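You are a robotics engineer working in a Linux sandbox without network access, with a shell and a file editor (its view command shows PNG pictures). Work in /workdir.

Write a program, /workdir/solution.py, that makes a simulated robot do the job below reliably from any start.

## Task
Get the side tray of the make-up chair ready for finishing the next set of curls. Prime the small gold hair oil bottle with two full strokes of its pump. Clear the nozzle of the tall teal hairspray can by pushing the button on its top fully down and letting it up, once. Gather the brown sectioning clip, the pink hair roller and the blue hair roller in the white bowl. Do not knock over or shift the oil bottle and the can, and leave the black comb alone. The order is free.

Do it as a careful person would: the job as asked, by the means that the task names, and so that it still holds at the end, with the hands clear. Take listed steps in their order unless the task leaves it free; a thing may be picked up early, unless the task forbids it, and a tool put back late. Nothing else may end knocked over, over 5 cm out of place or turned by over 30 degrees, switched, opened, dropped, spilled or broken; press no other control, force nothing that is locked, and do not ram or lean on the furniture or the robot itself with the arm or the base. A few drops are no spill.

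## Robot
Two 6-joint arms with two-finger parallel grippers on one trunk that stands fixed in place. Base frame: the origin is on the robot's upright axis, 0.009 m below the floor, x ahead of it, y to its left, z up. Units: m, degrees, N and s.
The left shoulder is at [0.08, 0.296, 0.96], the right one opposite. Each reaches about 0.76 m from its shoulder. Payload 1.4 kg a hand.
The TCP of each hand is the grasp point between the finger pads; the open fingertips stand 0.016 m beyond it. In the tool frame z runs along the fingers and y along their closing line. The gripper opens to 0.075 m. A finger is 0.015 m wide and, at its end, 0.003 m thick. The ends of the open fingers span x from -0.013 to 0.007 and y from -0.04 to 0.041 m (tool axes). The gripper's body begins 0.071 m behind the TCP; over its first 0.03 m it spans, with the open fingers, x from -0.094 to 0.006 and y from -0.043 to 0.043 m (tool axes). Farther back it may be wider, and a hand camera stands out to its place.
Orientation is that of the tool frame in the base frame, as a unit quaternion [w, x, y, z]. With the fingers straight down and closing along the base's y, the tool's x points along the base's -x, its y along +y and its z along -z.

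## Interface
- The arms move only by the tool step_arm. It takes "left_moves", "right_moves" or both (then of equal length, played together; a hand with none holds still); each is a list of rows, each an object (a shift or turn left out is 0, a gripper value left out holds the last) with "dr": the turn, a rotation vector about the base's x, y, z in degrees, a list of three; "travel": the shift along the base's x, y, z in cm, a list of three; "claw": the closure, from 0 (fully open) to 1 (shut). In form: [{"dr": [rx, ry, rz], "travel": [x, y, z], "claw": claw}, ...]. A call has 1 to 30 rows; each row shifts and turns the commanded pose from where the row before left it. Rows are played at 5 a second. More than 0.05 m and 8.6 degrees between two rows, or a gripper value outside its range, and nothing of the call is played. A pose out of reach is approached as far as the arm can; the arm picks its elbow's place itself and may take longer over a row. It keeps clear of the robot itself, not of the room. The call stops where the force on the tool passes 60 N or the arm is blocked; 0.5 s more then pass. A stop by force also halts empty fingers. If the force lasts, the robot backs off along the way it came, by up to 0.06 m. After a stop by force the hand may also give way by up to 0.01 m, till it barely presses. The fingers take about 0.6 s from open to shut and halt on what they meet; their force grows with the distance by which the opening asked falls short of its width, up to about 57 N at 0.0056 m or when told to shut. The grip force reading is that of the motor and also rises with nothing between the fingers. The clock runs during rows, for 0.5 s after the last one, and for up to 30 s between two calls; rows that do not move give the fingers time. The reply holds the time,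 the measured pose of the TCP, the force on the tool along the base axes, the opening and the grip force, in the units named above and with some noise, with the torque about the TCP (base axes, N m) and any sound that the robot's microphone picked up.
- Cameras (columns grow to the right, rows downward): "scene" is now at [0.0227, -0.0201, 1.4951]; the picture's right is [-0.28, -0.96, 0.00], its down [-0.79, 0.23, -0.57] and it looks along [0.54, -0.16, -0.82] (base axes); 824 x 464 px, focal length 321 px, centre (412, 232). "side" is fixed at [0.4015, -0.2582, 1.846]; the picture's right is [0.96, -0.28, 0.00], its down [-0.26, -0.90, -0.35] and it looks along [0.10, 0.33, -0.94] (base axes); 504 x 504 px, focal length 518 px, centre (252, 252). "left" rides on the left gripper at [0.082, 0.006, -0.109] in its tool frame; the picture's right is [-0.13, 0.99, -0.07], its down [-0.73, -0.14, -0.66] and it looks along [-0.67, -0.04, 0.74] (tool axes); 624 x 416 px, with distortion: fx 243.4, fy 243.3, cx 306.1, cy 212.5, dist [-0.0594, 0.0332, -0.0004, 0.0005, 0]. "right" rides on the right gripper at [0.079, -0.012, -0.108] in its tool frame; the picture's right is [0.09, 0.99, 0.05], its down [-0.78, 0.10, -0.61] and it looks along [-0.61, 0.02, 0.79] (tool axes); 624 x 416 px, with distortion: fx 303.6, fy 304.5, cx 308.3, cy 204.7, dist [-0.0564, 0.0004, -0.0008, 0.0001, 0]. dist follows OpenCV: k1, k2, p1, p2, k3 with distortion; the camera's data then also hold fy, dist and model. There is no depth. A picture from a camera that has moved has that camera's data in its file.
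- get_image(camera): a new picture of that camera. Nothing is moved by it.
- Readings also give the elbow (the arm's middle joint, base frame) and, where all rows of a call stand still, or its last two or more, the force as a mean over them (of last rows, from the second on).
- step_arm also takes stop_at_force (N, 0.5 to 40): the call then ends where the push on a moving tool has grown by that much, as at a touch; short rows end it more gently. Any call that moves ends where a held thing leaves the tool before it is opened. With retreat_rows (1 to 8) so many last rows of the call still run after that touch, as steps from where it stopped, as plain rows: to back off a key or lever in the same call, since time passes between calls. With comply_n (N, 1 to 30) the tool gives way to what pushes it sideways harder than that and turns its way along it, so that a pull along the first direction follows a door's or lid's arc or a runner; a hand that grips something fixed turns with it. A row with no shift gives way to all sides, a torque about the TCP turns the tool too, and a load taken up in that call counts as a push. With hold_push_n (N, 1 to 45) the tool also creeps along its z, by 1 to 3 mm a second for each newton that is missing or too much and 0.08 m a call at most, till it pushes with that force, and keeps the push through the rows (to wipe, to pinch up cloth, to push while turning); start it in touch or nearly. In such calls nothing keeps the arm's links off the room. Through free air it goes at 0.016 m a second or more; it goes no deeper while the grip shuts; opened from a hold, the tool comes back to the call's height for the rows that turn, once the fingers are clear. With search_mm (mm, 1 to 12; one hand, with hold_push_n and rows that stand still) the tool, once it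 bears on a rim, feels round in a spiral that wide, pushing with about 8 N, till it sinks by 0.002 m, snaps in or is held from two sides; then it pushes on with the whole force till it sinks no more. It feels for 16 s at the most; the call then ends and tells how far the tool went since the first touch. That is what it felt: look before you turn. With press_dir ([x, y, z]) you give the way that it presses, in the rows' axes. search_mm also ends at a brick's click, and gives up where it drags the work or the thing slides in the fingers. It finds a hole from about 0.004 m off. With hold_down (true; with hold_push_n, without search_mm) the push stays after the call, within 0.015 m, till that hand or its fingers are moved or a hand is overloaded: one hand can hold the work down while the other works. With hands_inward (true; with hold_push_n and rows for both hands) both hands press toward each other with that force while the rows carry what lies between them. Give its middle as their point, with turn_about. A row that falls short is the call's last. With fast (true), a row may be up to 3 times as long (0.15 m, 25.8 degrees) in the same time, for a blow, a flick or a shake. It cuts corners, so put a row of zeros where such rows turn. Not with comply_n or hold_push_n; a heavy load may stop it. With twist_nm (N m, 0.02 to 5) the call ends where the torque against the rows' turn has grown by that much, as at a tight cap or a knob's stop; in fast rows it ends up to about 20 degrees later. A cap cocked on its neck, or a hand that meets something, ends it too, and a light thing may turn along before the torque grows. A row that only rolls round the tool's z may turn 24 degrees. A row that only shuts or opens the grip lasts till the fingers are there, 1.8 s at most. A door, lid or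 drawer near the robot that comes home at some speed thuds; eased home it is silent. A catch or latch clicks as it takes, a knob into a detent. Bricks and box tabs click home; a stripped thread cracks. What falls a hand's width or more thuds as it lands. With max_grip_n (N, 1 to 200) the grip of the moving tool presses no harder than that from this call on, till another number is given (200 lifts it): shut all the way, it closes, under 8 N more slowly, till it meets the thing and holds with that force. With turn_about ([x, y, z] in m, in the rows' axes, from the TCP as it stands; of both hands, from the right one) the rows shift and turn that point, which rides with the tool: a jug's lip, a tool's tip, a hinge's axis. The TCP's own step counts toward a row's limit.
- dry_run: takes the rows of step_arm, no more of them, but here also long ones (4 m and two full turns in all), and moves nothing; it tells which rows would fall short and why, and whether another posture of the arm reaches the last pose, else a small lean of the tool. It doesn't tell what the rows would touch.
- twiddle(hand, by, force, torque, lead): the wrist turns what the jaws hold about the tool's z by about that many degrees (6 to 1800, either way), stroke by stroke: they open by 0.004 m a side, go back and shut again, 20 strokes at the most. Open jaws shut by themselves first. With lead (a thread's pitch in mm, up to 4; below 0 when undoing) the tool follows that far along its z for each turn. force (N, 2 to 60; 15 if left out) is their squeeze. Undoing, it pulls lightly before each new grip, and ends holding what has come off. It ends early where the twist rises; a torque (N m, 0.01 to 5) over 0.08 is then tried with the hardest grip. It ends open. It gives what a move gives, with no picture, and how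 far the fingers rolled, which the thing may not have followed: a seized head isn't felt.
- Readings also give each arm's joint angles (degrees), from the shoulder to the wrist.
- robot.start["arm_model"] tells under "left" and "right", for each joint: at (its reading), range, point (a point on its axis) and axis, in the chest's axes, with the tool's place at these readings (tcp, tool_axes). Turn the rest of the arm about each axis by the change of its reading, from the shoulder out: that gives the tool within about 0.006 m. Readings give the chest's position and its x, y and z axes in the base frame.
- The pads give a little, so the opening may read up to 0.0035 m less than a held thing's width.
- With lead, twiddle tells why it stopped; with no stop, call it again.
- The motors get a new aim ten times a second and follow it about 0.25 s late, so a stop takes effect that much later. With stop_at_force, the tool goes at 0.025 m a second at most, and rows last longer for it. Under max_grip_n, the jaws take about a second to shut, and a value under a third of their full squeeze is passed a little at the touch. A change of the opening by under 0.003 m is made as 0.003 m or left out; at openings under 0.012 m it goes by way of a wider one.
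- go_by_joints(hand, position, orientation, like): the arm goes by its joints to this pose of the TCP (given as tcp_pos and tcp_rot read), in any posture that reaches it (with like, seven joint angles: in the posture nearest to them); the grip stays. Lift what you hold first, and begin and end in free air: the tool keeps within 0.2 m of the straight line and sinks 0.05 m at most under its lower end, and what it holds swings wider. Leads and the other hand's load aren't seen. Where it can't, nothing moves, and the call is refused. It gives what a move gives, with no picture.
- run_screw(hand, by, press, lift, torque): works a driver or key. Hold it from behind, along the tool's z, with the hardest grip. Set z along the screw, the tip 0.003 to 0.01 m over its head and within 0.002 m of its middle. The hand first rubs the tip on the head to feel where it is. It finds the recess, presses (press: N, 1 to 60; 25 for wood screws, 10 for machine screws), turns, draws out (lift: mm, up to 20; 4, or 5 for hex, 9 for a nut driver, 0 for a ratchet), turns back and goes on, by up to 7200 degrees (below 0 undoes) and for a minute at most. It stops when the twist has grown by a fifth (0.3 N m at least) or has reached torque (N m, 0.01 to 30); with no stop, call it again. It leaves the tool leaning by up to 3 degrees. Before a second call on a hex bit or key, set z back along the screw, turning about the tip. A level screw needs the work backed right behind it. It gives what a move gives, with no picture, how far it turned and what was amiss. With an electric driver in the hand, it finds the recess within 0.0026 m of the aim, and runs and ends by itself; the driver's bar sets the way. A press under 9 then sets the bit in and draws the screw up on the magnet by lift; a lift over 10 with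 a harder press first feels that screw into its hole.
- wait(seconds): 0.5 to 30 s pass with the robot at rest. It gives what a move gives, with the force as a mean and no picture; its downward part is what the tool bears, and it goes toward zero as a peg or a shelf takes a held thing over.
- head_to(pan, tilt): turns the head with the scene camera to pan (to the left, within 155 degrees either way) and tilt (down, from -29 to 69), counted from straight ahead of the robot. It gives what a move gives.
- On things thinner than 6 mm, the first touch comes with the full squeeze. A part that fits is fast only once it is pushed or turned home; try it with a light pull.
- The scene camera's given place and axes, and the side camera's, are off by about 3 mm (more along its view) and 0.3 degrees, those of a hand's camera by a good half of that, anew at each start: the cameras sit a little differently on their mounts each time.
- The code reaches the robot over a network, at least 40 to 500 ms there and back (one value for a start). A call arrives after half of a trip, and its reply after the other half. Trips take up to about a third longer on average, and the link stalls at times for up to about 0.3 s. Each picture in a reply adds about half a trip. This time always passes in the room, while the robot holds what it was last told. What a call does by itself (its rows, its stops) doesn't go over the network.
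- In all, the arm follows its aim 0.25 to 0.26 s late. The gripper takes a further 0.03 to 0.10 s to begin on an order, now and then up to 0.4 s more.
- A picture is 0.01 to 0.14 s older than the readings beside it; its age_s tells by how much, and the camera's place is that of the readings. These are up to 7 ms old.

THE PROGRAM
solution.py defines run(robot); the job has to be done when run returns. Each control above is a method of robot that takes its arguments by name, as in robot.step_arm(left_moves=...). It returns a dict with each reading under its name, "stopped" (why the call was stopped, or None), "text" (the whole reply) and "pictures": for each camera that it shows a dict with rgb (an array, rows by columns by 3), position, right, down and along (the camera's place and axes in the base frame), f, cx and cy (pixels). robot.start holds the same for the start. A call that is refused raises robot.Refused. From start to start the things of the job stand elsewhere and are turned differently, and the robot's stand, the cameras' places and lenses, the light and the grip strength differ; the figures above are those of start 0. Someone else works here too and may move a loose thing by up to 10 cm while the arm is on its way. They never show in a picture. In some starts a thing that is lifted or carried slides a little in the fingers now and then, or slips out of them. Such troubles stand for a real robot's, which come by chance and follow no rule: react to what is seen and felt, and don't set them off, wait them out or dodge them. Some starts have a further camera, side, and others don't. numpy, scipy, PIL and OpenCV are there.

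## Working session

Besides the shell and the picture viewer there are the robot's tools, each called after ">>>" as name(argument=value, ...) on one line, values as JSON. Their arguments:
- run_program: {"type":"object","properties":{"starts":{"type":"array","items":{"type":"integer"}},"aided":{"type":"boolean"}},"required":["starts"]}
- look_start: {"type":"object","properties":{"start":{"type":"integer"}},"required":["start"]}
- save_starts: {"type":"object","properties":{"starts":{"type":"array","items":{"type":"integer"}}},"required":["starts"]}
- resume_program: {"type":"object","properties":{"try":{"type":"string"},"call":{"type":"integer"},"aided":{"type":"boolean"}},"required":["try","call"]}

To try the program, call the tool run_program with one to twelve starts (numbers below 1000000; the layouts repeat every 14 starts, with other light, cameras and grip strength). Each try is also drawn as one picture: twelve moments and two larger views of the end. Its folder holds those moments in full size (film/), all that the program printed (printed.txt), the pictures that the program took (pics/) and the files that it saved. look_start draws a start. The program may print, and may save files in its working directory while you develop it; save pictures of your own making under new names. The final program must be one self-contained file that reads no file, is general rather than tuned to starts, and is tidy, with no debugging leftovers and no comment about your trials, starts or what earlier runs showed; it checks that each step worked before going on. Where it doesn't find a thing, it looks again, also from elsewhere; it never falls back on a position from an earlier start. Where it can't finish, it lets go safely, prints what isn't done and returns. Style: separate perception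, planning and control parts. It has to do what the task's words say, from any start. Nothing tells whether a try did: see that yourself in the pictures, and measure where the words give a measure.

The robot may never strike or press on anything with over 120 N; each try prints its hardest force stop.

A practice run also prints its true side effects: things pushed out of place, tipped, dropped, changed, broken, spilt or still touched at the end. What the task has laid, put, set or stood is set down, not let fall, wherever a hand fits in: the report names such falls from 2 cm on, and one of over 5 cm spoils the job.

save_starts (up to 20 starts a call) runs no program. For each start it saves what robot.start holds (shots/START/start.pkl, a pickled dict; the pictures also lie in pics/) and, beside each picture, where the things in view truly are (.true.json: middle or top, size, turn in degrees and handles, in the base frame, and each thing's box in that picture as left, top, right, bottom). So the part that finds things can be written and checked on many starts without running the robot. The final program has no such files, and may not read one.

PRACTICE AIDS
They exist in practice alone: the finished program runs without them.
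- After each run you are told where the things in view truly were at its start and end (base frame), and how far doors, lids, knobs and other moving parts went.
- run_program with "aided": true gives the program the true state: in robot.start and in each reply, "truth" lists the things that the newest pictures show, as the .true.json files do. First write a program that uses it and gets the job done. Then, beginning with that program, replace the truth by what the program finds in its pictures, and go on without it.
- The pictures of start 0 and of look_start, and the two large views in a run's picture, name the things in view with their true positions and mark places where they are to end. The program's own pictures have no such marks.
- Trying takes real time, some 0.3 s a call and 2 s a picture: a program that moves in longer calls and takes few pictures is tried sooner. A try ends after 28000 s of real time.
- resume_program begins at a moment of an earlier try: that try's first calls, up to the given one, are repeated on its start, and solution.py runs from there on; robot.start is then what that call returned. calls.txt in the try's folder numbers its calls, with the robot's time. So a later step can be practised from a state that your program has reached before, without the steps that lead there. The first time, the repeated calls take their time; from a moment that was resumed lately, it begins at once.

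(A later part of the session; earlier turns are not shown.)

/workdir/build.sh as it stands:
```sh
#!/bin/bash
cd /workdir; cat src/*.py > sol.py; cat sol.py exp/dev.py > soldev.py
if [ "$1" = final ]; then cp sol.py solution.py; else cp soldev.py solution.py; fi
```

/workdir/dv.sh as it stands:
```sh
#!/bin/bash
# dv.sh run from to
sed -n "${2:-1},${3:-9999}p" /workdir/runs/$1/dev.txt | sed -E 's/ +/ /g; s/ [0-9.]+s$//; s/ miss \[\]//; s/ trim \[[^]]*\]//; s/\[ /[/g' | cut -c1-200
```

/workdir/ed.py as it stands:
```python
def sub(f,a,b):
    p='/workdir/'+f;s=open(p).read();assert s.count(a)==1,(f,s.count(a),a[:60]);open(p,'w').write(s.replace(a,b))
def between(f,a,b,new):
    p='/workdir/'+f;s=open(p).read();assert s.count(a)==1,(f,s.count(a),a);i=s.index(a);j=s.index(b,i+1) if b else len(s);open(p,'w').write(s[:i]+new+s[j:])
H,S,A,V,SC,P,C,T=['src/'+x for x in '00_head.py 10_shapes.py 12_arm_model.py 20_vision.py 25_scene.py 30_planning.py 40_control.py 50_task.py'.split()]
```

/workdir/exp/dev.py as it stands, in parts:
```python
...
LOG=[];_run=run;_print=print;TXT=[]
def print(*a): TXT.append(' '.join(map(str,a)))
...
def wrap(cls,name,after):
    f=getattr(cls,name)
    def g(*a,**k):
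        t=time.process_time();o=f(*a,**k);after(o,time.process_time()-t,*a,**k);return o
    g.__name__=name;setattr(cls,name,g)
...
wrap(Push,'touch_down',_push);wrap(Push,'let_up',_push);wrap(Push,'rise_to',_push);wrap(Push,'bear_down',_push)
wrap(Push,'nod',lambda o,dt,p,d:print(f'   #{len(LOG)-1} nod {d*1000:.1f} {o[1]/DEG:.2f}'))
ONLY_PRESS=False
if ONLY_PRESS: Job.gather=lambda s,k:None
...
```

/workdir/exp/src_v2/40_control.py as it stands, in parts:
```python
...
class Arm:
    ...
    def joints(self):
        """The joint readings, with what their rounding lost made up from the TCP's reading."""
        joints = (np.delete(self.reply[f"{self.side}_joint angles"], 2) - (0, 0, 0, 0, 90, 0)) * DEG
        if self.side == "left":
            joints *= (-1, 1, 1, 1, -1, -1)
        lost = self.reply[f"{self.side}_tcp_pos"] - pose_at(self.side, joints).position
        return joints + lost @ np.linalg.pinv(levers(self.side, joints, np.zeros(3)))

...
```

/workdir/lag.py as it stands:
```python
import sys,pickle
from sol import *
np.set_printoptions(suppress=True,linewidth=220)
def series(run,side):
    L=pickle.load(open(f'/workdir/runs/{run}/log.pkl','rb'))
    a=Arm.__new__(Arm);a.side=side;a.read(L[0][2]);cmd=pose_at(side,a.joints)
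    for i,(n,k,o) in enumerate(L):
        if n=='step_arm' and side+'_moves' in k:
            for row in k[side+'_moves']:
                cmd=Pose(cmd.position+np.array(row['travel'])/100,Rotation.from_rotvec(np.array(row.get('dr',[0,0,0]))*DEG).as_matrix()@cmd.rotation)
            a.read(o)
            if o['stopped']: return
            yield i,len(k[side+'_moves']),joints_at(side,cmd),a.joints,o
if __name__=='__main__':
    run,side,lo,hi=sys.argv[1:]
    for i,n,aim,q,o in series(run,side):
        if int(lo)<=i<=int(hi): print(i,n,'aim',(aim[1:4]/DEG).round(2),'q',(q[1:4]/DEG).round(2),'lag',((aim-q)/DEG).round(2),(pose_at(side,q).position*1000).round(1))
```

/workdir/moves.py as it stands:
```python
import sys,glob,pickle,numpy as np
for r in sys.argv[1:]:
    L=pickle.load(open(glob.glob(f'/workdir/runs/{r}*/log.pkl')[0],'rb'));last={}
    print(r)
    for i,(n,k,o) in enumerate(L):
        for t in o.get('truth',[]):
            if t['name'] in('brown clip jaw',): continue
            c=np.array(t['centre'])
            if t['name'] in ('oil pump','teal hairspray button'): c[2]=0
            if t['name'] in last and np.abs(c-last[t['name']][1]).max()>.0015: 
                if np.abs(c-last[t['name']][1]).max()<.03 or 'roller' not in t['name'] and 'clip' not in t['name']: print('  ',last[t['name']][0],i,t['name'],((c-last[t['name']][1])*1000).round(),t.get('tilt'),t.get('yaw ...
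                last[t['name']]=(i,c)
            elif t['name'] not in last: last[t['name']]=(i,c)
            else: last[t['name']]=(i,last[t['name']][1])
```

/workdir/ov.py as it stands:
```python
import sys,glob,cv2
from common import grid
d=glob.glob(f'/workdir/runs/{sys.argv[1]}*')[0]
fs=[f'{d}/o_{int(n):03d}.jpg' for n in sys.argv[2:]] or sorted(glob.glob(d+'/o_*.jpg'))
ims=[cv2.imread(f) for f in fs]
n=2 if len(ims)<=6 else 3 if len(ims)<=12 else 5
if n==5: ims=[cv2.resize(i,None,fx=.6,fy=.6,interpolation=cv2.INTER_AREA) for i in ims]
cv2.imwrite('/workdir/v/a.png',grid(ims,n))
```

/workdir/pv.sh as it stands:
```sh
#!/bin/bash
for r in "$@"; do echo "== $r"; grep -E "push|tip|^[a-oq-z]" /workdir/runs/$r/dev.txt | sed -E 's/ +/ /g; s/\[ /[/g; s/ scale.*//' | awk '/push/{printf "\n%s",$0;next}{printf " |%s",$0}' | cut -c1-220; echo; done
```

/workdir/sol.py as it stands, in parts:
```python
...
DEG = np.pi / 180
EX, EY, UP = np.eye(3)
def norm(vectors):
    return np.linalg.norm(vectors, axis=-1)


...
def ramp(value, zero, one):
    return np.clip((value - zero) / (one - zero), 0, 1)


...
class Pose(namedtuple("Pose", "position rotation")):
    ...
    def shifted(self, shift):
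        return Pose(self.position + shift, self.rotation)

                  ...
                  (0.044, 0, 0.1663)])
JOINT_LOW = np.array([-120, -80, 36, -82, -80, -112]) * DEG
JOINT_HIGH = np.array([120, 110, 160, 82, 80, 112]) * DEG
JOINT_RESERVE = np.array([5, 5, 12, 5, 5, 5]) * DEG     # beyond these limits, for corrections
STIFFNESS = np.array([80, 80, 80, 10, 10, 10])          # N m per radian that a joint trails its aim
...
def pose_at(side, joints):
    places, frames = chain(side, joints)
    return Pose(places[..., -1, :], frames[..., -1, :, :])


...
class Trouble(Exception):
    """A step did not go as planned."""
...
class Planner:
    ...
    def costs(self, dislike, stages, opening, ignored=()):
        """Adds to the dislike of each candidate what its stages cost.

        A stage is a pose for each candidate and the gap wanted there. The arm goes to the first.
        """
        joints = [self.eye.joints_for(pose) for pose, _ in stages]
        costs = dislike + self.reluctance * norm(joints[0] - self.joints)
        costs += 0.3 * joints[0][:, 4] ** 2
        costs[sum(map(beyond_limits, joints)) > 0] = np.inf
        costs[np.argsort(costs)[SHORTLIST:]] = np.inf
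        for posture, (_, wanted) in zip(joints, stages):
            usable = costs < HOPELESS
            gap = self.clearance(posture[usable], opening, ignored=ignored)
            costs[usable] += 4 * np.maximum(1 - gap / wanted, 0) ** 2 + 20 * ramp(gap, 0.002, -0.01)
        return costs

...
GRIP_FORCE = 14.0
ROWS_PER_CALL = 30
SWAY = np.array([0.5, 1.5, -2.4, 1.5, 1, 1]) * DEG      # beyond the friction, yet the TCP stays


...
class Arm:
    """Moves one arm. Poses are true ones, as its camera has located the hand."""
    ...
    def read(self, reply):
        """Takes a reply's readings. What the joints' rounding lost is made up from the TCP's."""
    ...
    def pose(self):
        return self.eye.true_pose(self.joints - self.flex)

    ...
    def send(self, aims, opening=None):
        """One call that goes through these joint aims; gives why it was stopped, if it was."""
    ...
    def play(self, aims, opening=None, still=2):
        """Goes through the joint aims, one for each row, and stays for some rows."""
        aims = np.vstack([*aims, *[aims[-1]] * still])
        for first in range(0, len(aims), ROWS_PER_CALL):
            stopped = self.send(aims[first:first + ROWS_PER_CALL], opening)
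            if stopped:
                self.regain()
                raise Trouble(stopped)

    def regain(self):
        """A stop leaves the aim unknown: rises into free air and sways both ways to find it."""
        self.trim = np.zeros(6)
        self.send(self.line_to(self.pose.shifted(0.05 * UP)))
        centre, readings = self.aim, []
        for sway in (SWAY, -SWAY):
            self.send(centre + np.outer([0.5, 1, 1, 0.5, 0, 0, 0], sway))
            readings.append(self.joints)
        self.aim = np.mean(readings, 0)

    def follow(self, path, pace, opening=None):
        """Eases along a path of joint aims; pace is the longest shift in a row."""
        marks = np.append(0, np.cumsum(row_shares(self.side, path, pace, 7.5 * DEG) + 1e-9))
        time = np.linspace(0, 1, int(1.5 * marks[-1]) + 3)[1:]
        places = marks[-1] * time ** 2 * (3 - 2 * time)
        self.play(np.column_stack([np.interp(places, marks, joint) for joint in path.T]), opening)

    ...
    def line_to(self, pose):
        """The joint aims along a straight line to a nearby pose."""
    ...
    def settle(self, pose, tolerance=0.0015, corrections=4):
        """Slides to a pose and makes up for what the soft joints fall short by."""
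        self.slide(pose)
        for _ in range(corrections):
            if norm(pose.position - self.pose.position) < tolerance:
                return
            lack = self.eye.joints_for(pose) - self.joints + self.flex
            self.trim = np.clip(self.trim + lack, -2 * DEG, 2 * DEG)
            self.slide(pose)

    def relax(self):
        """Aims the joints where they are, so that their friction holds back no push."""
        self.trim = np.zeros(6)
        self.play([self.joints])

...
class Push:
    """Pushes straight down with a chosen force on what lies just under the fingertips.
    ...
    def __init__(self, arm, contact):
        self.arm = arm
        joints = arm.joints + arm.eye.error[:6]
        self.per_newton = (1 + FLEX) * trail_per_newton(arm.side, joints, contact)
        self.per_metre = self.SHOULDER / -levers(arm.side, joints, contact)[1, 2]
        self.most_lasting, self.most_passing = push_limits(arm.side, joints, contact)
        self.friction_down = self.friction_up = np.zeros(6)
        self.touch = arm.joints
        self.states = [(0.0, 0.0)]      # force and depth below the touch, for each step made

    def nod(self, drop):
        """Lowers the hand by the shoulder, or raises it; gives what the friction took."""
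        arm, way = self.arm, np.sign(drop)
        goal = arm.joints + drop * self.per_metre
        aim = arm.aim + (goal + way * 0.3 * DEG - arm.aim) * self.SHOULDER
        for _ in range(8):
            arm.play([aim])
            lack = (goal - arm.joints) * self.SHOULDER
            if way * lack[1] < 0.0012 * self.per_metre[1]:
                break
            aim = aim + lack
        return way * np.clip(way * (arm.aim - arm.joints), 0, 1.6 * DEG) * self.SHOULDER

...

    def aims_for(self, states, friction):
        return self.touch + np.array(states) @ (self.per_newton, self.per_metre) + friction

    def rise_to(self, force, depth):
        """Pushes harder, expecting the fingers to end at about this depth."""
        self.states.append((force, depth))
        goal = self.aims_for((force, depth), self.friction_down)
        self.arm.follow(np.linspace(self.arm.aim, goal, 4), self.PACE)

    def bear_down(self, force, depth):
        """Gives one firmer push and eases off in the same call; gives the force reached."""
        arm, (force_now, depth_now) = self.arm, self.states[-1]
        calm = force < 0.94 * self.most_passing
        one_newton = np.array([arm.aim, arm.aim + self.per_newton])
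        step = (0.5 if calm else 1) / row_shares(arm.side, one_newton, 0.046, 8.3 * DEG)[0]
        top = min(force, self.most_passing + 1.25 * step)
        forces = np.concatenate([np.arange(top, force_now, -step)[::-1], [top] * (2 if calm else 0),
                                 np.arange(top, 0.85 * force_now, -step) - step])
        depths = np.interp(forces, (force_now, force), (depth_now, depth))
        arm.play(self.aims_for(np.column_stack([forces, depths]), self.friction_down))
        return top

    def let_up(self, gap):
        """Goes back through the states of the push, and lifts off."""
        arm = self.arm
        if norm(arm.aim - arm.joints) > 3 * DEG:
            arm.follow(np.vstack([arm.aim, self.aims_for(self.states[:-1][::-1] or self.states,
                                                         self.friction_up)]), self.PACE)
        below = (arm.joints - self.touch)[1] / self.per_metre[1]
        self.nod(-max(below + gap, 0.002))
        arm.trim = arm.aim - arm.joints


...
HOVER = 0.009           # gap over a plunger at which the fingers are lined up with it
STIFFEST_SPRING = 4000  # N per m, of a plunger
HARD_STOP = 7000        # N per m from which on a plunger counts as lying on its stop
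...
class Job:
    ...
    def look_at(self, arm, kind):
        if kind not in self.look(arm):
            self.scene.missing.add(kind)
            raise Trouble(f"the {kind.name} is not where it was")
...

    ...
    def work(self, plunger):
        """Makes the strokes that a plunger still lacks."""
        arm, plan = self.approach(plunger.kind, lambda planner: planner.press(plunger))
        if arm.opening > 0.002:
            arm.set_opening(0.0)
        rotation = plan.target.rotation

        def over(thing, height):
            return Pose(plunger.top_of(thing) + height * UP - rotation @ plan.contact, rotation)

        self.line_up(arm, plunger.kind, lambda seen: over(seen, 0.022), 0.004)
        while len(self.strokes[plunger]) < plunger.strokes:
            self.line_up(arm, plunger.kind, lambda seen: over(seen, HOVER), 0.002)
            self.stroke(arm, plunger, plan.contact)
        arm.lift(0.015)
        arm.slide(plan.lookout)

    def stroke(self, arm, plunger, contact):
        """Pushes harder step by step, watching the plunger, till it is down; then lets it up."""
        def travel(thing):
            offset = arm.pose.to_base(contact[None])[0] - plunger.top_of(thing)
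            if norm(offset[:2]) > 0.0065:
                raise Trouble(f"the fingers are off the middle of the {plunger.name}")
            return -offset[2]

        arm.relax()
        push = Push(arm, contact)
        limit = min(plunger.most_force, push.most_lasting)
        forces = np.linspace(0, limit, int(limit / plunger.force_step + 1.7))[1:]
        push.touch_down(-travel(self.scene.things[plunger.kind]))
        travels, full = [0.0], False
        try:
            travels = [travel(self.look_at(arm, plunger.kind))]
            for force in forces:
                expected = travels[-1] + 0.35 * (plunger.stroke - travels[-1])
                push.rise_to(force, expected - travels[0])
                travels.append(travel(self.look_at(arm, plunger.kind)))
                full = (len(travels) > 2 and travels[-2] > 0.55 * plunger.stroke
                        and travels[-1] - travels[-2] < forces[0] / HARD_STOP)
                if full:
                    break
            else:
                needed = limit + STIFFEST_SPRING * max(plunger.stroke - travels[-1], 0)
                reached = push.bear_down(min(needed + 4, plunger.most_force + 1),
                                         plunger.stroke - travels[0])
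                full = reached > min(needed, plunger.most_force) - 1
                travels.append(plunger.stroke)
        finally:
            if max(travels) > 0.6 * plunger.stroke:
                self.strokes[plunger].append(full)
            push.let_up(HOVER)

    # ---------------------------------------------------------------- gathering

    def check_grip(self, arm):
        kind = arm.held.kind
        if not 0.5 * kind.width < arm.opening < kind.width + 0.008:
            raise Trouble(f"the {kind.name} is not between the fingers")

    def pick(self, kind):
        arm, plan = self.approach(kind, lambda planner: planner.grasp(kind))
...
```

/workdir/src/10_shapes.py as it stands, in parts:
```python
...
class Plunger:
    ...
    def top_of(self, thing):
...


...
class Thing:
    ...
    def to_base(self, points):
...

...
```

```bash
cd /workdir && python3 lag.py 025_start2 right 6 41; python3 - <<'E'
from lag import *
for i,n,aim,q,o in series('025_start2','left'):
    if 156<=i<=166 or i<151: print(i,o['left_joint angles'],o['left_tcp_pos'],(pose_at('left',aim).position).round(4),o.get('left_mean force'),o['left_ft_torque'])
print(o['text'])
E
```

```text
6 9 aim [71.02 36.17 13.35] q [69.92 37.28 12.44] lag [ 0.39  1.09 -1.11  0.91  0.69  0.34] [704.2 -69.2 933.9]
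7 5 aim [72.17 35.   14.31] q [71.43 35.26 14.03] lag [ 0.23  0.74 -0.26  0.28  0.21  0.34] [705.2 -64.6 925.6]
9 5 aim [69.6  38.47 13.08] q [71.3  37.16 13.76] lag [ 0.28 -1.7   1.31 -0.68  0.39  0.28] [701.  -63.6 914.6]
10 6 aim [66.66 41.02 11.4 ] q [68.03 40.83 11.35] lag [ 0.16 -1.37  0.19  0.04  0.12  0.19] [699.3 -63.8 932.3]
11 4 aim [67.01 39.84 12.16] q [67.51 40.87 11.43] lag [ 0.05 -0.51 -1.04  0.73 -0.25  0.1 ] [699.5 -64.1 937.5]
12 4 aim [67.92 38.54 12.88] q [67.62 38.77 12.55] lag [ 0.01  0.29 -0.22  0.33 -0.24 -0.06] [701.2 -63.8 948.7]
13 5 aim [68.76 39.4  12.47] q [68.34 38.34 12.96] lag [ 0.06  0.43  1.06 -0.5  -0.06 -0.08] [701.1 -64.7 942.6]
15 5 aim [69.44 41.23 10.  ] q [69.1  40.65 10.28] lag [-0.08  0.34  0.58 -0.28 -0.03 -0.17] [700.8 -65.  924.8]
16 4 aim [69.48 42.07  9.35] q [69.32 40.72 10.34] lag [-0.13  0.16  1.35 -0.99  0.1   0.02] [700.7 -65.7 921.4]
17 4 aim [69.3  42.89  8.6 ] q [69.4  41.65  9.19] lag [-0.18 -0.1   1.25 -0.6   0.25  0.02] [700.6 -65.8 917.1]
18 4 aim [69.02 42.78  9.02] q [69.35 42.05  9.13] lag [-0.18 -0.33  0.72 -0.12  0.42 -0.07] [699.9 -66.3 915.1]
19 4 aim [68.78 42.23  9.52] q [69.3  41.97  9.49] lag [-0.19 -0.53  0.26  0.03  0.35  0.02] [700.  -66.8 914.8]
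21 4 aim [68.94 42.2   9.3 ] q [69.29 41.73  9.73] lag [-0.2  -0.35  0.47 -0.43  0.48  0.15] [700.7 -67.5 915.8]
22 4 aim [68.92 41.93  8.98] q [69.31 41.84  9.29] lag [-0.2  -0.39  0.09 -0.32  0.26  0.24] [702.  -68.1 915.8]
23 4 aim [68.88 41.53  9.09] q [69.3  41.55  8.98] lag [-0.19 -0.43 -0.02  0.11 -0.01  0.04] [703.4 -68.  918.9]
25 3 aim [69.24 41.62  8.98] q [69.35 41.26  9.35] lag [-0.07 -0.11  0.37 -0.38  0.07 -0.  ] [702.9 -67.  919.5]
26 3 aim [68.79 41.62  8.98] q [69.33 40.88  9.65] lag [-0.07 -0.53  0.75 -0.68  0.05  0.07] [703.3 -67.  921.6]
27 3 aim [68.56 41.62  8.98] q [69.29 40.72  9.75] lag [-0.1  -0.73  0.91 -0.77 -0.04  0.06] [703.6 -66.8 922.8]
28 3 aim [68.36 41.62  8.98] q [69.29 40.3   9.9 ] lag [-0.1  -0.93  1.32 -0.92 -0.01  0.  ] [704.2 -66.6 925.4]
29 3 aim [68.16 41.62  8.98] q [69.31 40.31  9.92] lag [-0.06 -1.15  1.31 -0.94  0.03  0.04] [704.2 -67.  925.1]
30 3 aim [67.95 41.62  8.98] q [69.22 40.76  9.53] lag [-0.1  -1.27  0.86 -0.55 -0.01  0.01] [703.9 -66.7 924. ]
31 3 aim [67.82 41.62  8.98] q [69.13 40.85  9.47] lag [-0.08 -1.3   0.77 -0.49 -0.    0.12] [703.9 -66.9 924.5]
32 3 aim [70.54 41.62  8.98] q [69.67 41.31  8.88] lag [-0.02  0.86  0.31  0.1   0.04  0.01] [703.7 -67.6 916.7]
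33 3 aim [71.1  41.62  8.98] q [70.41 41.14  8.75] lag [-0.03  0.68  0.48  0.23  0.18 -0.  ] [703.4 -67.2 910. ]
35 10 aim [74.47 43.12 15.15] q [70.78 40.93  9.  ] lag [ 0.04  3.69  2.2   6.16  2.37 -1.4 ] [703.3 -67.8 906.5]
37 10 aim [77.64 45.11 21.55] q [71.25 40.82  9.13] lag [ 0.    6.38  4.29 12.42  5.12 -3.1 ] [702.  -66.9 902. ]
39 10 aim [80.8  47.09 27.96] q [71.69 40.66 10.23] lag [ 0.04  9.11  6.43 17.73  7.24 -4.5 ] [700.6 -68.1 894.9]
41 11 aim [78.33 45.53 22.92] q [72.21 39.52  9.12] lag [ 0.06  6.12  6.01 13.8   6.4  -3.52] [702.7 -65.9 901.2]
1 [0.0, -25.2, 0.0, 113.9, 76.1, 89.9, -0.1] [0.2318, 0.2996, 1.0214] [0.23 0.3  1.02] [2.04, 0.07, 2.47] [-0.03, -0.01, -0.02]
146 [12.6, 43.4, 0.0, 52.4, 70.5, 83.6, 62.9] [0.5234, 0.1378, 0.9534] [0.522  0.1355 0.9489] [-7.28, 2.16, -2.18] [0.02, 0.03, -0.03]
148 [29.4, 44.9, 0.0, 57.1, 12.1, 99.8, -73.6] [0.6731, 0.0354, 1.0493] [0.6715 0.0343 1.0404] None [-0.08, 0.06, -0.05]
149 [30.4, 45.0, 0.0, 57.8, 8.1, 100.9, -82.4] [0.6766, 0.0249, 1.0639] [0.6745 0.0228 1.0567] [3.41, -2.25, 2.24] [0.0, 0.04, 0.0]
156 [29.2, 59.4, 0.0, 38.2, 12.7, 99.4, -82.9] [0.7163, 0.0138, 1.0359] [0.7146 0.0157 1.0469] [11.13, -6.43, 1.6] [0.02, 0.05, 0.05]
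158 [29.1, 59.5, 0.0, 37.6, 13.2, 99.0, -82.9] [0.7167, 0.0135, 1.0386] [0.7164 0.014  1.036 ] [-9.77, 4.65, -2.18] [-0.04, -0.02, 0.06]
159 [29.1, 59.4, 0.0, 36.7, 14.0, 99.0, -82.8] [0.7163, 0.0134, 1.0432] [0.7159 0.0143 1.0413] [-5.78, 2.89, -1.71] [-0.01, -0.06, 0.03]
160 [29.1, 59.4, 0.0, 36.5, 13.8, 99.0, -82.9] [0.7167, 0.0133, 1.0454] [0.7156 0.0145 1.0441] [3.42, -2.0, 1.17] [-0.01, 0.04, 0.02]
161 [29.1, 59.4, 0.0, 36.5, 13.8, 99.0, -82.9] [0.7166, 0.0133, 1.0456] [0.7153 0.0147 1.047 ] [2.3, -1.67, -0.19] [-0.04, 0.03, 0.0]
162 [29.1, 59.4, 0.0, 36.2, 14.3, 99.0, -82.9] [0.7162, 0.0135, 1.0463] [0.715  0.0148 1.0496] [-7.92, 4.16, -3.04] [-0.06, -0.05, 0.0]
163 [29.1, 59.4, 0.0, 35.6, 14.8, 99.0, -83.0] [0.716, 0.0135, 1.05] [0.7147 0.015  1.0519] [-7.01, 3.5, -2.05] [-0.05, -0.02, 0.01]
164 [29.1, 59.4, 0.0, 35.7, 14.5, 99.0, -83.0] [0.7163, 0.0134, 1.0497] [0.7144 0.0151 1.0546] [4.76, -3.05, 0.83] [-0.03, 0.02, 0.01]
165 [29.1, 59.4, 0.0, 35.6, 14.3, 99.0, -82.9] [0.7164, 0.0132, 1.0519] [0.7141 0.0153 1.0573] [5.5, -3.17, 0.54] [0.0, 0.03, 0.01]
166 [29.2, 59.3, 0.0, 35.6, 14.3, 99.0, -82.9] [0.7163, 0.0129, 1.052] [0.7138 0.0155 1.0593] [4.47, -2.21, -0.12] [0.01, 0.02, 0.04]
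clock: 557.8
left_tcp_pos: [0.2318, 0.3251, 1.0277]
left_tcp_rot: [0.141, -0.107, 0.984, 0.006]
left_contact_force: [1.8, -0.9, 0.8]
left_mean force: [2.2, -0.26, 2.31]
left_ft_torque: [-0.03, -0.04, -0.05]
left_grip_width: 0.0203
left_finger_force: 0.1
left_joint angles: [-9.2, -25.3, 0.0, 112.5, 76.6, 89.9, 3.3]
left_elbow: [-0.0319, 0.2851, 1.199]
right_tcp_pos: [0.2332, -0.4608, 1.0442]
right_tcp_rot: [0.093, 0.332, 0.938, -0.047]
right_contact_force: [2.8, -1.0, 2.3]
right_mean force: [2.54, -0.95, 1.53]
right_ft_torque: [-0.05, 0.02, 0.05]
right_grip_width: 0.0
right_finger_force: 0.0
right_joint angles: [-41.7, -7.4, 0.0, 95.9, 79.6, 90.9, -2.8]
right_elbow: [0.05, -0.291, 1.2219]
left joints allow a turn about the tool's z of: [140.0, -130.0]
chest position: [0.0001, 0.0, 0.9599]
chest axes: [[1.0, 0.0, 0.0], [0.0, 1.0, 0.0], [0.0, 0.0, 1.0]]
head pan, tilt: [0.7, 41.8]
stops so far: 2
```

```bash
cd /workdir && python3 - <<'E'
from ed import *
sub(C,"SWAY = np.array([0.5, 1.5, -2.4, 1.5, 1, 1]) * DEG      #","SWAY = np.array([0.7, 3, -4.8, 2.2, 1.2, 1.2]) * DEG    #")
between(C,"            if stopped:\n","    def follow(",'''            if stopped:
                self.trim = np.zeros(6)
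                self.send(self.line_to(self.pose.shifted(0.05 * UP)))
                self.find_aim()
                raise Trouble(stopped)

    def find_aim(self):
        """Sways both ways in free air: midway between the rests lies what the joints aim at."""
        centre, readings = self.aim, []
        for sway in (SWAY, -SWAY):
            self.send(centre + np.outer([0.3, 0.7, 1, 1, 0.7, 0.4, 0.1, 0, 0, 0], sway))
            readings.append(self.joints)
        self.aim = np.mean(readings, 0)

''')
between(C,"    def nod(","    def aims_for(",'''    def nod(self, height):
        """Brings the hand to a height by the shoulder; gives what the friction took."""
        arm = self.arm
        way = np.sign(arm.pose.position[2] - height)
        aim = arm.aim + (arm.joints + way * 0.3 * DEG - arm.aim) * self.SHOULDER
        for _ in range(8):
            aim = aim + (arm.pose.position[2] - height) * self.per_metre
            arm.play(np.linspace(arm.aim, aim, 4)[1:])
            if way * (arm.pose.position[2] - height) < 0.0012:
                break
        return way * np.clip(way * (arm.aim - arm.joints), 0, 1.6 * DEG) * self.SHOULDER

    def touch_down(self, gap):
        self.level = self.arm.pose.position[2] - gap
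        self.friction = self.nod(self.level + 0.001)
        self.touch = self.arm.joints

''')
sub(C,"""        self.friction_down = self.friction_up = np.zeros(6)
        self.touch = arm.joints
""","""        self.friction = np.zeros(6)
        self.touch, self.level = arm.joints, arm.pose.position[2]
""")
s=open(C).read().replace("self.friction_down","self.friction");open(C,'w').write(s)
sub(C,"1.25 * step","0.8 * step")
between(C,"        if norm(arm.aim - arm.joints) > 3 * DEG:",None,'''        if len(self.states) > 1 and norm(arm.aim - arm.joints) > 3 * DEG:
            aims = self.aims_for(self.states[-2::-1], -self.friction)
            arm.follow(np.vstack([arm.aim, aims]), self.PACE)
        if arm.pose.position[2] < self.level + gap:
            self.nod(self.level + gap)
        arm.trim = np.clip(arm.aim - arm.joints, -MOST_TRIM, MOST_TRIM)


''')
sub(C,"np.clip(self.trim + lack, -2 * DEG, 2 * DEG)","np.clip(self.trim + lack, -MOST_TRIM, MOST_TRIM)")
sub(C,"ROWS_PER_CALL = 30\n","ROWS_PER_CALL = 30\nMOST_TRIM = 2.2 * DEG\n")
sub(A,"[-120, -80, 36,","[-120, -80, 31,")
sub(A,"[5, 5, 12, 5, 5, 5]) * DEG ","[5, 5, 8, 5, 5, 5]) * DEG  ")
sub(P,"        costs += 0.3 * joints[0][:, 4] ** 2\n","        costs += 0.3 * joints[0][:, 4] ** 2 + ramp(joints[-1][:, 2], 40 * DEG, 30 * DEG)\n")
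sub(T,"        rotation = plan.target.rotation\n\n        def over","        arm.find_aim()\n        rotation = plan.target.rotation\n\n        def over")
between(T,"    def stroke(","    # ---------------------------------------------------------------- gathering",'''    def stroke(self, arm, plunger, contact):
        """Pushes harder step by step, watching the plunger, till it is down; then lets it up."""
        def offset(thing):
            return arm.pose.to_base(contact[None])[0] - plunger.top_of(thing)

        def measure(tolerance):
            seen = offset(self.look_at(arm, plunger.kind))
            travels.append(-seen[2])
            if norm(seen[:2]) > tolerance:
                raise Trouble(f"the fingers are off the middle of the {plunger.name}")

        arm.relax()
        push = Push(arm, contact)
        limit = min(plunger.most_force, push.most_lasting)
        forces = np.linspace(0, limit, int(limit / plunger.force_step + 1.7))[1:]
        travels, full = [0.0], False
        try:
            push.touch_down(offset(self.scene.things[plunger.kind])[2])
            measure(0.0045)
            touch = travels[-1]
            for force in forces:
                push.rise_to(force, 0.65 * travels[-1] + 0.35 * plunger.stroke - touch)
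                measure(0.007)
                full = (travels[-2] > 0.55 * plunger.stroke
                        and travels[-1] - travels[-2] < forces[0] / HARD_STOP)
                if full:
                    return
            needed = limit + STIFFEST_SPRING * max(plunger.stroke - travels[-1], 0)
            travels.append(plunger.stroke)
            reached = push.bear_down(min(needed + 4, plunger.most_force + 1), plunger.stroke - touch)
            full = reached > min(needed, plunger.most_force) - 1
        finally:
            if max(travels) > 0.6 * plunger.stroke:
                self.strokes[plunger].append(full)
            push.let_up(HOVER)

''')
sub('exp/dev.py',"wrap(Push,'nod',lambda o,dt,p,d:print(f'   #{len(LOG)-1} nod {d*1000:.1f} {o[1]/DEG:.2f}'))","""wrap(Push,'nod',lambda o,dt,p,d:print(f'   #{len(LOG)-1} nod {(p.arm.pose.position[2]-d)*1000:.1f} {o[1]/DEG:.2f}'))
_fa=Arm.find_aim
def _fa2(a):
    b=a.aim;_fa(a);print(f'   #{len(LOG)-1} find_aim',((a.aim-b)/DEG).round(1),((pose_at(a.side,a.aim).position-pose_at(a.side,b).position)*1000).round(1),'fric',((a.aim-a.joints)/DEG).round(1))
Arm.find_aim=_fa2""")
sub('exp/dev.py',"ONLY_PRESS=False","ONLY_PRESS=True")
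E
./build.sh; python3 moves.py 025_start12 025_start0 025_start1; ./dv.sh 025_start12 | grep -n "opening" 
```

```text
025_start12
   106 107 medium hair roller [2. 0. 0.] 0 97.0
   110 111 medium hair roller [ 2.  0. -7.] 16 75.0
   111 112 medium hair roller [ 0.  2. -9.] 15 75.0
   113 114 medium hair roller [ 4. -3. -8.] 17 73.0
   126 127 small hair roller [ 4. -2. -2.] 6 75.0
   128 129 small hair roller [  2.   0. -11.] 6 76.0
   129 130 small hair roller [ -1.  -1. -10.] 7 76.0
   130 131 medium hair roller [ 7. -2. -1.] 57 76.0
   132 133 tint bowl [-16.   4.  -1.] 0 96.0
   132 133 small hair roller [-15.   4.   1.] 67 78.0
   132 133 medium hair roller [-17.   4.   1.] 30 76.0
   133 134 medium hair roller [-8.  2.  0.] 35 75.0
   146 147 sectioning clip [-3. -2.  0.] 0 -75.0
   152 153 sectioning clip [  3.  -1. -12.] 15 -106.0
   153 154 sectioning clip [ -2.   3. -11.] 14 -106.0
   154 155 sectioning clip [  1.   0. -29.] 14 -106.0
   155 156 sectioning clip [ -6.   6. -16.] 20 -92.0
   156 157 sectioning clip [-2.  0.  0.] 1 -93.0
025_start0
   20 21 oil pump [2. 1. 0.] None None
   20 21 hair oil bottle [2. 1. 0.] 0 127.0
   26 27 oil pump [-2.  0.  0.] None None
   26 27 hair oil bottle [-2.  0.  0.] 0 127.0
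   45 46 oil pump [2. 1. 0.] None None
   45 46 hair oil bottle [3. 1. 0.] 0 128.0
   51 52 hair oil bottle [-2.  0.  0.] 0 128.0
   52 53 oil pump [-2.  0.  0.] None None
   83 84 teal hairspray button [2. 1. 0.] None None
   87 88 teal hairspray button [-2. -1.  0.] None None
   101 102 medium hair roller [1. 2. 0.] 0 98.0
   105 106 medium hair roller [  3.   1. -14.] 17 61.0
   106 107 medium hair roller [  3.  -3. -12.] 17 60.0
   108 109 medium hair roller [ 2. -4. -8.] 16 62.0
   123 124 small hair roller [-2. -6. -9.] 31 45.0
   125 126 small hair roller [ -3.   1. -18.] 31 45.0
   126 127 small hair roller [1. 1. 2.] 31 45.0
   128 129 small hair roller [ -2.  -2. -14.] 31 46.0
   129 130 small hair roller [ 1. -5. -8.] 46 41.0
   130 131 tint bowl [-1.  4.  0.] 0 102.0
   130 131 small hair roller [-4.  4.  0.] 36 46.0
   130 131 medium hair roller [-1.  4.  0.] 24 65.0
   144 145 sectioning clip [-4.  1.  3.] 7 92.0
   148 149 sectioning clip [  0.   0. -16.] 20 47.0
   149 150 sectioning clip [ 1. -2. -4.] 19 47.0
   151 152 sectioning clip [-1. -1. -6.] 19 47.0
   152 153 sectioning clip [ -2.   5. -21.] 38 56.0
025_start1
   106 107 medium hair roller [2. 0. 0.] 0 97.0
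   110 111 medium hair roller [ 2.  0. -7.] 16 75.0
   111 112 medium hair roller [ 0.  2. -9.] 15 75.0
   113 114 medium hair roller [ 4. -3. -8.] 17 73.0
   126 127 small hair roller [ 4. -2. -2.] 6 75.0
   128 129 small hair roller [  2.   0. -11.] 6 76.0
   129 130 small hair roller [ -1.  -1. -10.] 7 76.0
   130 131 medium hair roller [ 7. -2. -1.] 57 76.0
   132 133 tint bowl [-16.   4.  -1.] 0 96.0
   132 133 small hair roller [-15.   4.   1.] 67 78.0
   132 133 medium hair roller [-17.   4.   1.] 30 76.0
   133 134 medium hair roller [-8.  2.  0.] 35 75.0
   146 147 sectioning clip [-3. -2.  0.] 0 -75.0
   152 153 sectioning clip [  3.  -1. -12.] 15 -106.0
   153 154 sectioning clip [ -2.   3. -11.] 14 -106.0
   154 155 sectioning clip [  1.   0. -29.] 14 -106.0
   155 156 sectioning clip [ -6.   6. -16.] 20 -92.0
   156 157 sectioning clip [-2.  0.  0.] 1 -93.0
99: #107 opening 0.000 -> 0.0352 14.3 [0.344, 0.309, 0.793]
105: #114 opening 0.044 -> 0.0442 0.2 [0.52, 0.195, 0.797]
113: #123 opening 0.000 -> 0.0271 13.2 [0.397, 0.249, 0.789]
121: #133 opening 0.036 -> 0.0361 0.0 [0.482, 0.206, 0.828]
130: #147 opening 0.000 -> 0.0119 14.5 [0.436, 0.354, 0.782]
138: #156 opening 0.020 -> 0.0198 0.0 [0.506, 0.207, 0.813]
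```

>>> run_program(starts=[2,16], aided=true)

```text
start 2: the program ran to its end; ended at 168 s after 76 calls; force stops 0; side effects: none; picture: runs/026_start2/film.png
truly, at the start (base frame, m): oil pump middle [0.707, -0.054, 0.899], slid to -0.0 (shut 0.0, open 0.007); teal hairspray button middle [0.73, 0.006, 1.006], slid to -0.0 (shut 0.0, open 0.003); sectioning clip middle [0.568, 0.211, 0.776], turned 137.0 degrees; tint bowl middle [0.608, 0.069, 0.8], turned 96.0 degrees; small hair roller middle [0.504, 0.117, 0.783], turned 96.0 degrees; medium hair roller middle [0.45, 0.177, 0.787], turned 96.0 degrees; brown clip jaw middle [0.575, 0.22, 0.776], turned to -0.0 degrees (shut 0.0, open 32.0); tail comb middle [0.664, 0.179, 0.771], turned 136.0 degrees; hair oil bottle middle [0.706, -0.056, 0.828], turned 126.0 degrees; firm hold hairspray can middle [0.73, 0.006, 0.883], turned 68.0 degrees
truly, at the end (base frame, m): oil pump middle [0.708, -0.055, 0.899], slid to -0.0 (shut 0.0, open 0.007); teal hairspray button middle [0.73, 0.006, 1.006], slid to -0.0 (shut 0.0, open 0.003); sectioning clip middle [0.568, 0.211, 0.776], turned 137.0 degrees; tint bowl middle [0.608, 0.069, 0.8], turned 96.0 degrees; small hair roller middle [0.504, 0.117, 0.783], turned 96.0 degrees; medium hair roller middle [0.45, 0.177, 0.787], turned 96.0 degrees
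truly, parts that move: oil pump slides from 0 (shut) to 7 (open) mm: -0 at the start, -0 to 2 on the way, -0 at the end; teal hairspray button slides from 0 (shut) to 3 (open) mm: -0 at the start, -0 to 3 on the way, -0 at the end; brown clip jaw turns from 0 (shut) to 32 (open) degrees: -0 at the start, -0 to -0 on the way, -0 at the end
Not done: the oil pump got 0 of 2 sure full strokes; the blue hair roller is not in the bowl; the pink hair roller is not in the bowl; the brown sectioning clip

start 16: the program ran to its end; ended at 181 s after 86 calls; force stops 0; side effects: none; picture: runs/026_start16/film.png
truly, at the start (base frame, m): oil pump middle [0.707, -0.054, 0.899], slid to -0.0 (shut 0.0, open 0.007); teal hairspray button middle [0.73, 0.006, 1.006], slid to -0.0 (shut 0.0, open 0.003); sectioning clip middle [0.568, 0.211, 0.776], turned 137.0 degrees; tint bowl middle [0.608, 0.069, 0.8], turned 96.0 degrees; small hair roller middle [0.504, 0.117, 0.783], turned 96.0 degrees; medium hair roller middle [0.45, 0.177, 0.787], turned 96.0 degrees; brown clip jaw middle [0.575, 0.22, 0.776], turned to -0.0 degrees (shut 0.0, open 32.0); tail comb middle [0.664, 0.179, 0.771], turned 136.0 degrees; hair oil bottle middle [0.706, -0.056, 0.828], turned 126.0 degrees; firm hold hairspray can middle [0.73, 0.006, 0.883], turned 68.0 degrees
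truly, at the end (base frame, m): oil pump middle [0.703, -0.055, 0.899], slid to -0.0 (shut 0.0, open 0.007); teal hairspray button middle [0.73, 0.006, 1.006], slid to -0.0 (shut 0.0, open 0.003); sectioning clip middle [0.568, 0.211, 0.776], turned 137.0 degrees; tint bowl middle [0.608, 0.069, 0.8], turned 96.0 degrees; small hair roller middle [0.504, 0.117, 0.783], turned 96.0 degrees; medium hair roller middle [0.45, 0.177, 0.787], turned 96.0 degrees; brown clip jaw middle [0.575, 0.22, 0.776], turned to -0.0 degrees (shut 0.0, open 32.0)
truly, parts that move: oil pump slides from 0 (shut) to 7 (open) mm: -0 at the start, -0 to 7 on the way, -0 at the end; teal hairspray button slides from 0 (shut) to 3 (open) mm: -0 at the start, -0 to 3 on the way, -0 at the end; brown clip jaw turns from 0 (shut) to 32 (open) degrees: -0 at the start, -0 to -0 on the way, -0 at the end
Not done: the blue hair roller is not in the bowl; the pink hair roller is not in the bowl; the brown sectioning clip is not in the bowl
```

```bash
cd /workdir && grep -hE "find_aim|nod|^plan" runs/026_start2/dev.txt runs/026_start16/dev.txt | sed -E 's/ +/ /g'; ./pv.sh 026_start2 026_start16 | sed -E 's/F \[[^]]*\]//' ; ./dv.sh 025_start12 112 124; python3 ov.py 025_start12 116 127 135 158 2>&1 | tail -1; ls runs/025_start12/o_1*
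```

```text
plan right cost 13.31 at [ 0.702 -0.062 0.914] tilt 69 q [ 8. 74. 36. 9. -41. 71.] 0.3s
plan right cost 0.82 at [0.502 0.035 0.91 ] tilt 30 q [ 36. 50. 51. 49. -7. -12.] 0.0s
plan right cost 13.23 at [ 0.704 -0.062 0.914] tilt 69 q [ 8. 74. 34. 13. -39. 70.] 0.3s
plan right cost 13.36 at [ 0.703 -0.061 0.913] tilt 69 q [ 8. 75. 33. 13. -38. 71.] 0.3s
 #7 find_aim [ 0. 0.2 0.1 -0. 0.1 0. ] [-0.1 -0.2 -2.5] fric [ 0.2 0.9 -0.5 0.8 0.5 0.4]
 #20 nod -0.0 0.58
 #33 nod 0.9 0.42
 #43 nod 3.2 -0.81
plan left cost 7.11 at [0.72 0.02 1.017] tilt 69 q [-16. 62. 37. 13. 14. -85.] 0.1s
plan left cost 0.54 at [0.522 0.136 0.949] tilt 15 q [-13. 43. 54. 70. 7. -63.] 0.0s
plan left cost 6.71 at [0.718 0.015 1.018] tilt 69 q [-31. 61. 37. 13. -16. 81.] 0.1s
plan left cost 6.91 at [0.72 0.014 1.018] tilt 69 q [-30. 61. 36. 13. -13. 81.] 0.1s
 #53 find_aim [ 0. 0.4 0.1 -0.2 -0. -0.1] [ 0.6 -0.2 -4.5] fric [ 0.2 1.3 -0.7 0.8 0.4 0.2]
 #65 nod -0.5 0.86
plan right cost 12.38 at [ 0.698 -0.066 0.922] tilt 69 q [ 8. 74. 33. 12. -43. 69.] 0.3s
plan right cost 0.82 at [0.498 0.032 0.918] tilt 30 q [ 36. 49. 52. 50. -7. -12.] 0.0s
plan right cost 12.96 at [ 0.7 -0.063 0.921] tilt 69 q [ 8. 74. 35. 12. -39. 70.] 0.3s
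plan right cost 13.42 at [ 0.7 -0.063 0.921] tilt 69 q [ 9. 74. 34. 12. -38. 72.] 0.3s
 #7 find_aim [ 0.1 0.1 0.4 -0.3 0.1 0. ] [-0.4 0.3 -2.7] fric [ 0.2 1.2 -0.8 0.8 0.3 0.3]
 #25 nod 0.4 0.38
 #43 nod 0.5 1.23
plan left cost 7.59 at [0.72 0.017 1.027] tilt 69 q [-17. 61. 36. 14. 11. -86.] 0.1s
plan left cost 0.54 at [0.518 0.132 0.957] tilt 15 q [-13. 43. 53. 71. 7. -64.] 0.0s
plan left cost 7.11 at [0.716 0.013 1.027] tilt 69 q [-31. 61. 37. 13. -13. 82.] 0.1s
plan left cost 6.83 at [0.717 0.012 1.027] tilt 69 q [-30. 61. 37. 12. -13. 81.] 0.1s
 #61 find_aim [0. 0. 0.3 0.1 0.1 0.1] [-0.3 0.1 -3.1] fric [ 0.2 1.3 -0.8 0.9 0.3 0.3]
 #75 nod -1.2 1.29
 #83 nod -0.1 -0.64
== 026_start2
 | tip [3. -5. 11.3] | tip [0.7 -0.5 23.1] | tip [-0.7 0.5 9.2]
 #20 push 0.0/19,31  lag [0.1 0.6 0.6 0.3 0.3 -0.2] [(-0.0, [0.706, -0.055, 0.909])] | tip [-0.4 0.6 0.5]
 #22 push 6.5/19,31  lag [0. 3.5 2.4 5.9 2.6 -1.4] [(-0.0, [0.706, -0.055, 0.909])] | tip [-0.4 0.5 -0.2]
 #24 push 12.9/19,31  lag [0.1 7. 3. 13.5 5.1 -3. ] [(-0.0, [0.706, -0.055, 0.909])] | tip [-0.5 0.5 -0.5]
 #26 push 19.4/19,31  lag [0.1 9.6 5.6 18.1 7.5 -4.6] [(0.002, [0.706, -0.055, 0.907])] | tip [-0.7 0.6 -2.7]
 #28 push 40.7*34.23/19,31  lag [0.1 6.2 4.7 12. 5.6 -2.9] [(-0.0, [0.706, -0.055, 0.909])]
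 #29 push 0.0/19,31  lag [0.1 -0.7 1.4 -0.5 0.5 -0. ] [(-0.0, [0.706, -0.056, 0.909])] | tip [0.7 -0.4 8.3]
 #33 push 0.0/19,31  lag [-0. 0.4 1. -0.1 -0.1 -0.1] [(-0.0, [0.706, -0.056, 0.909])] | tip [1.5 -1.2 1.6]
 #35 push 6.5/19,31  lag [0.1 3.3 2.4 6. 2.7 -1.4] [(-0.0, [0.706, -0.055, 0.909])] | tip [1.5 -1.1 -0.2]
 #37 push 12.9/19,31  lag [0.1 5.6 5.9 11.1 5.5 -2.8] [(0.0001, [0.707, -0.055, 0.909])] | tip [1.5 -1.2 -0.6]
 #39 push 19.4/19,31  lag [0.1 9.2 6.2 17.7 7.8 -4.6] [(0.0019, [0.706, -0.055, 0.907])] | tip [1.1 -1.1 -2.7]
 #41 push 40.6*34.28/19,31  lag [0.1 6.6 3.4 13.6 5.5 -3. ] [(0.0, [0.706, -0.056, 0.909])]
 #43 push 0.0/19,31  lag [0.1 -0.8 2.3 -0.9 0.5 -0. ] [(-0.0, [0.706, -0.056, 0.909])] | tip [0.4 -1.5 23.2] | tip [0.4 1.1 6.9]
 #65 push 0.0/15,22  lag [-0. 0.9 -1.2 0.9 -0.1 -0.1] [(-0.0, [0.73, 0.006, 1.015])] | tip [0.4 1. 1.1]
 #67 push 3.7/15,22  lag [0.1 2.7 1.7 4.3 0.7 -0.9] [(0.0, [0.73, 0.006, 1.015])] | tip [-0.1 1.1 0.5]
 #69 push 7.4/15,22  lag [0.1 4.3 2.4 10.4 1.4 -2.1] [(0.003, [0.731, 0.006, 1.012])] | tip [0.8 0.8 -3. ]
 #71 push 11.1/15,22  lag [0.1 6.9 2.8 14.8 1.7 -2.9] [(0.003, [0.73, 0.006, 1.012])] | tip [-0.3 1.2 -2.9]
 #73 push 0.0/15,22  lag [0.1 -0.1 0.6 -0.6 0. -0.3] [(-0.0, [0.73, 0.006, 1.015])]

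== 026_start16
 | tip [3.6 -6.2 12.4] | tip [0.9 0.6 33.2] | tip [-0.5 0.4 7.1]
 #25 push 0.0/19,31  lag [0.1 0.4 1. -0.7 0. 0. ] [(-0.0, [0.705, -0.055, 0.909])] | tip [-0.5 0.2 0.8]
 #27 push 6.5/19,31  lag [0. 3.2 1.9 6.6 2.4 -1.3] [(0.0042, [0.705, -0.055, 0.905])] | tip [-0.4 0.1 -4.2]
 #29 push 12.9/19,31  lag [0.1 6.3 4. 11.5 5. -2.7] [(0.007, [0.704, -0.056, 0.902])] | tip [-0.6 0.3 -7.1]
 #31 push 19.4/19,31  lag [0.1 9.7 5.1 18.3 7.5 -4.2] [(0.007, [0.704, -0.056, 0.902])] | tip [-0.7 0.2 -7.6]
 #33 push 0.0/19,31  lag [0. -0.1 1. -0.4 0.3 -0. ] [(-0.0, [0.704, -0.055, 0.909])] | tip [1.2 -1.7 9.8] | tip [-1. -0.7 16.4]
 #43 push 0.0/19,31  lag [0.1 1.2 0.1 0.3 0.1 0. ] [(-0.0, [0.704, -0.055, 0.909])] | tip [-1.5 -0.2 0.7]
 #45 push 6.5/19,31  lag [0.1 3.7 2.4 7. 2.4 -1.7] [(0.0036, [0.705, -0.055, 0.906])] | tip [-1.1 -0.4 -3.5]
 #47 push 12.9/19,31  lag [0.1 6.8 4.2 12.6 5. -2.9] [(0.007, [0.704, -0.055, 0.902])] | tip [-1.4 -0.4 -7.2]
 #49 push 19.4/19,31  lag [0.1 9.6 6.9 17.6 7.8 -4.6] [(0.007, [0.704, -0.055, 0.902])] | tip [-1.4 -0.4 -7.6]
 #51 push 0.0/19,31  lag [0.1 -1. 1.5 -1.1 0.1 0.2] [(-0.0, [0.701, -0.056, 0.909])] | tip [1.8 -2.7 22.5] | tip [-0.5 0.5 8.6]
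 #75 push 0.0/15,22  lag [0.1 1.3 -0.8 0.6 0.1 0.1] [(-0.0, [0.73, 0.006, 1.015])] | tip [-0.3 0.1 0.2]
 #77 push 3.7/15,22  lag [0.1 2.9 1.1 5.5 0.6 -0.8] [(0.003, [0.73, 0.006, 1.012])] | tip [0.6 -0.1 -3.9]
 #79 push 7.4/15,22  lag [0.1 5.2 1.1 12.1 1.2 -1.8] [(0.003, [0.731, 0.006, 1.012])] | tip [0.7 -0.1 -3.9]
 #83 push 0.0/15,22  lag [0. -0.6 -0.6 0.6 -0.1 0.2] [(-0.0, [0.73, 0.006, 1.015])]

 #122 settle [-0.2 0.9 -0.7] F [-0.22, -1.01, 2.04]
 #123 opening 0.000 -> 0.0271 13.2 [0.397, 0.249, 0.789]
plan left cost 3.27 at [0.479 0.207 0.82 ] tilt 8 q [-14. 43. 83. 58. 9. 108.]
 #126 look l t=255 err [-1. -1.6 1.9 -2. -1.7 -2.5] [-2. -3. 5.] can 0.29/0.2 bot 0.86/0.7 bowl 0.96/0.6 clip 0.21/0.2 blue 0.20/1.0 tray 0.53/0.3
plan left cost 2.23 at [0.483 0.203 0.812] tilt 23 q [-8. 47. 79. 58. 24. 98.]
 #128 look l t=259 err [-0.9 -1.4 1.7 -2. -1.7 -2.3] [-2. -3. 5.] can 0.64/0.4 bot 0.85/0.9 bowl 0.87/0.6 blue 0.19/1.0 tray 0.44/0.2
plan left cost 2.27 at [0.484 0.203 0.819] tilt 23 q [-9. 46. 78. 60. 24. 98.]
 #130 settle [0.2 -0.2 -1.1] F [-2.78, -0.27, 0.92]
 #132 settle [12. -4.5 24.5] F [2.95, -0.08, 15.33]
 #133 opening 0.036 -> 0.0361 0.0 [0.482, 0.206, 0.828]
 #135 look l t=273 err [-0.7 -1.4 1.5 -2. -1.7 -2.3] [-2. -3. 5.] can 0.46/0.3 bot 0.84/0.9 bowl 0.31/0.8 blue 0.14/0.7 pink 0.27/0.9 tray 0.36/0.2 miss ['bowl']
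 search bowl 0.79 at [0.481 0.203 0.781] -0 true ([0.483, 0.205, 0.806], 96.0)
plan left cost 4.51 at [0.427 0.345 0.799] tilt 0 q [2. 37. 101. 44. 2. 76.]
ValueError: all the input arrays must have same number of dimensions, but the array at index 0 has 3 dimension(s) and the array at index 1 has 1 dimension(s)
runs/025_start12/o_101.jpg
runs/025_start12/o_104.jpg
runs/025_start12/o_110.jpg
runs/025_start12/o_116.jpg
runs/025_start12/o_118.jpg
runs/025_start12/o_121.jpg
runs/025_start12/o_126.jpg
runs/025_start12/o_128.jpg
runs/025_start12/o_135.jpg
runs/025_start12/o_138.jpg
runs/025_start12/o_144.jpg
runs/025_start12/o_150.jpg
runs/025_start12/o_152.jpg
runs/025_start12/o_158.jpg
```

```bash
cd /workdir && python3 ov.py 025_start12 110 116 128 135 152 158
```

```text
(no output)
```

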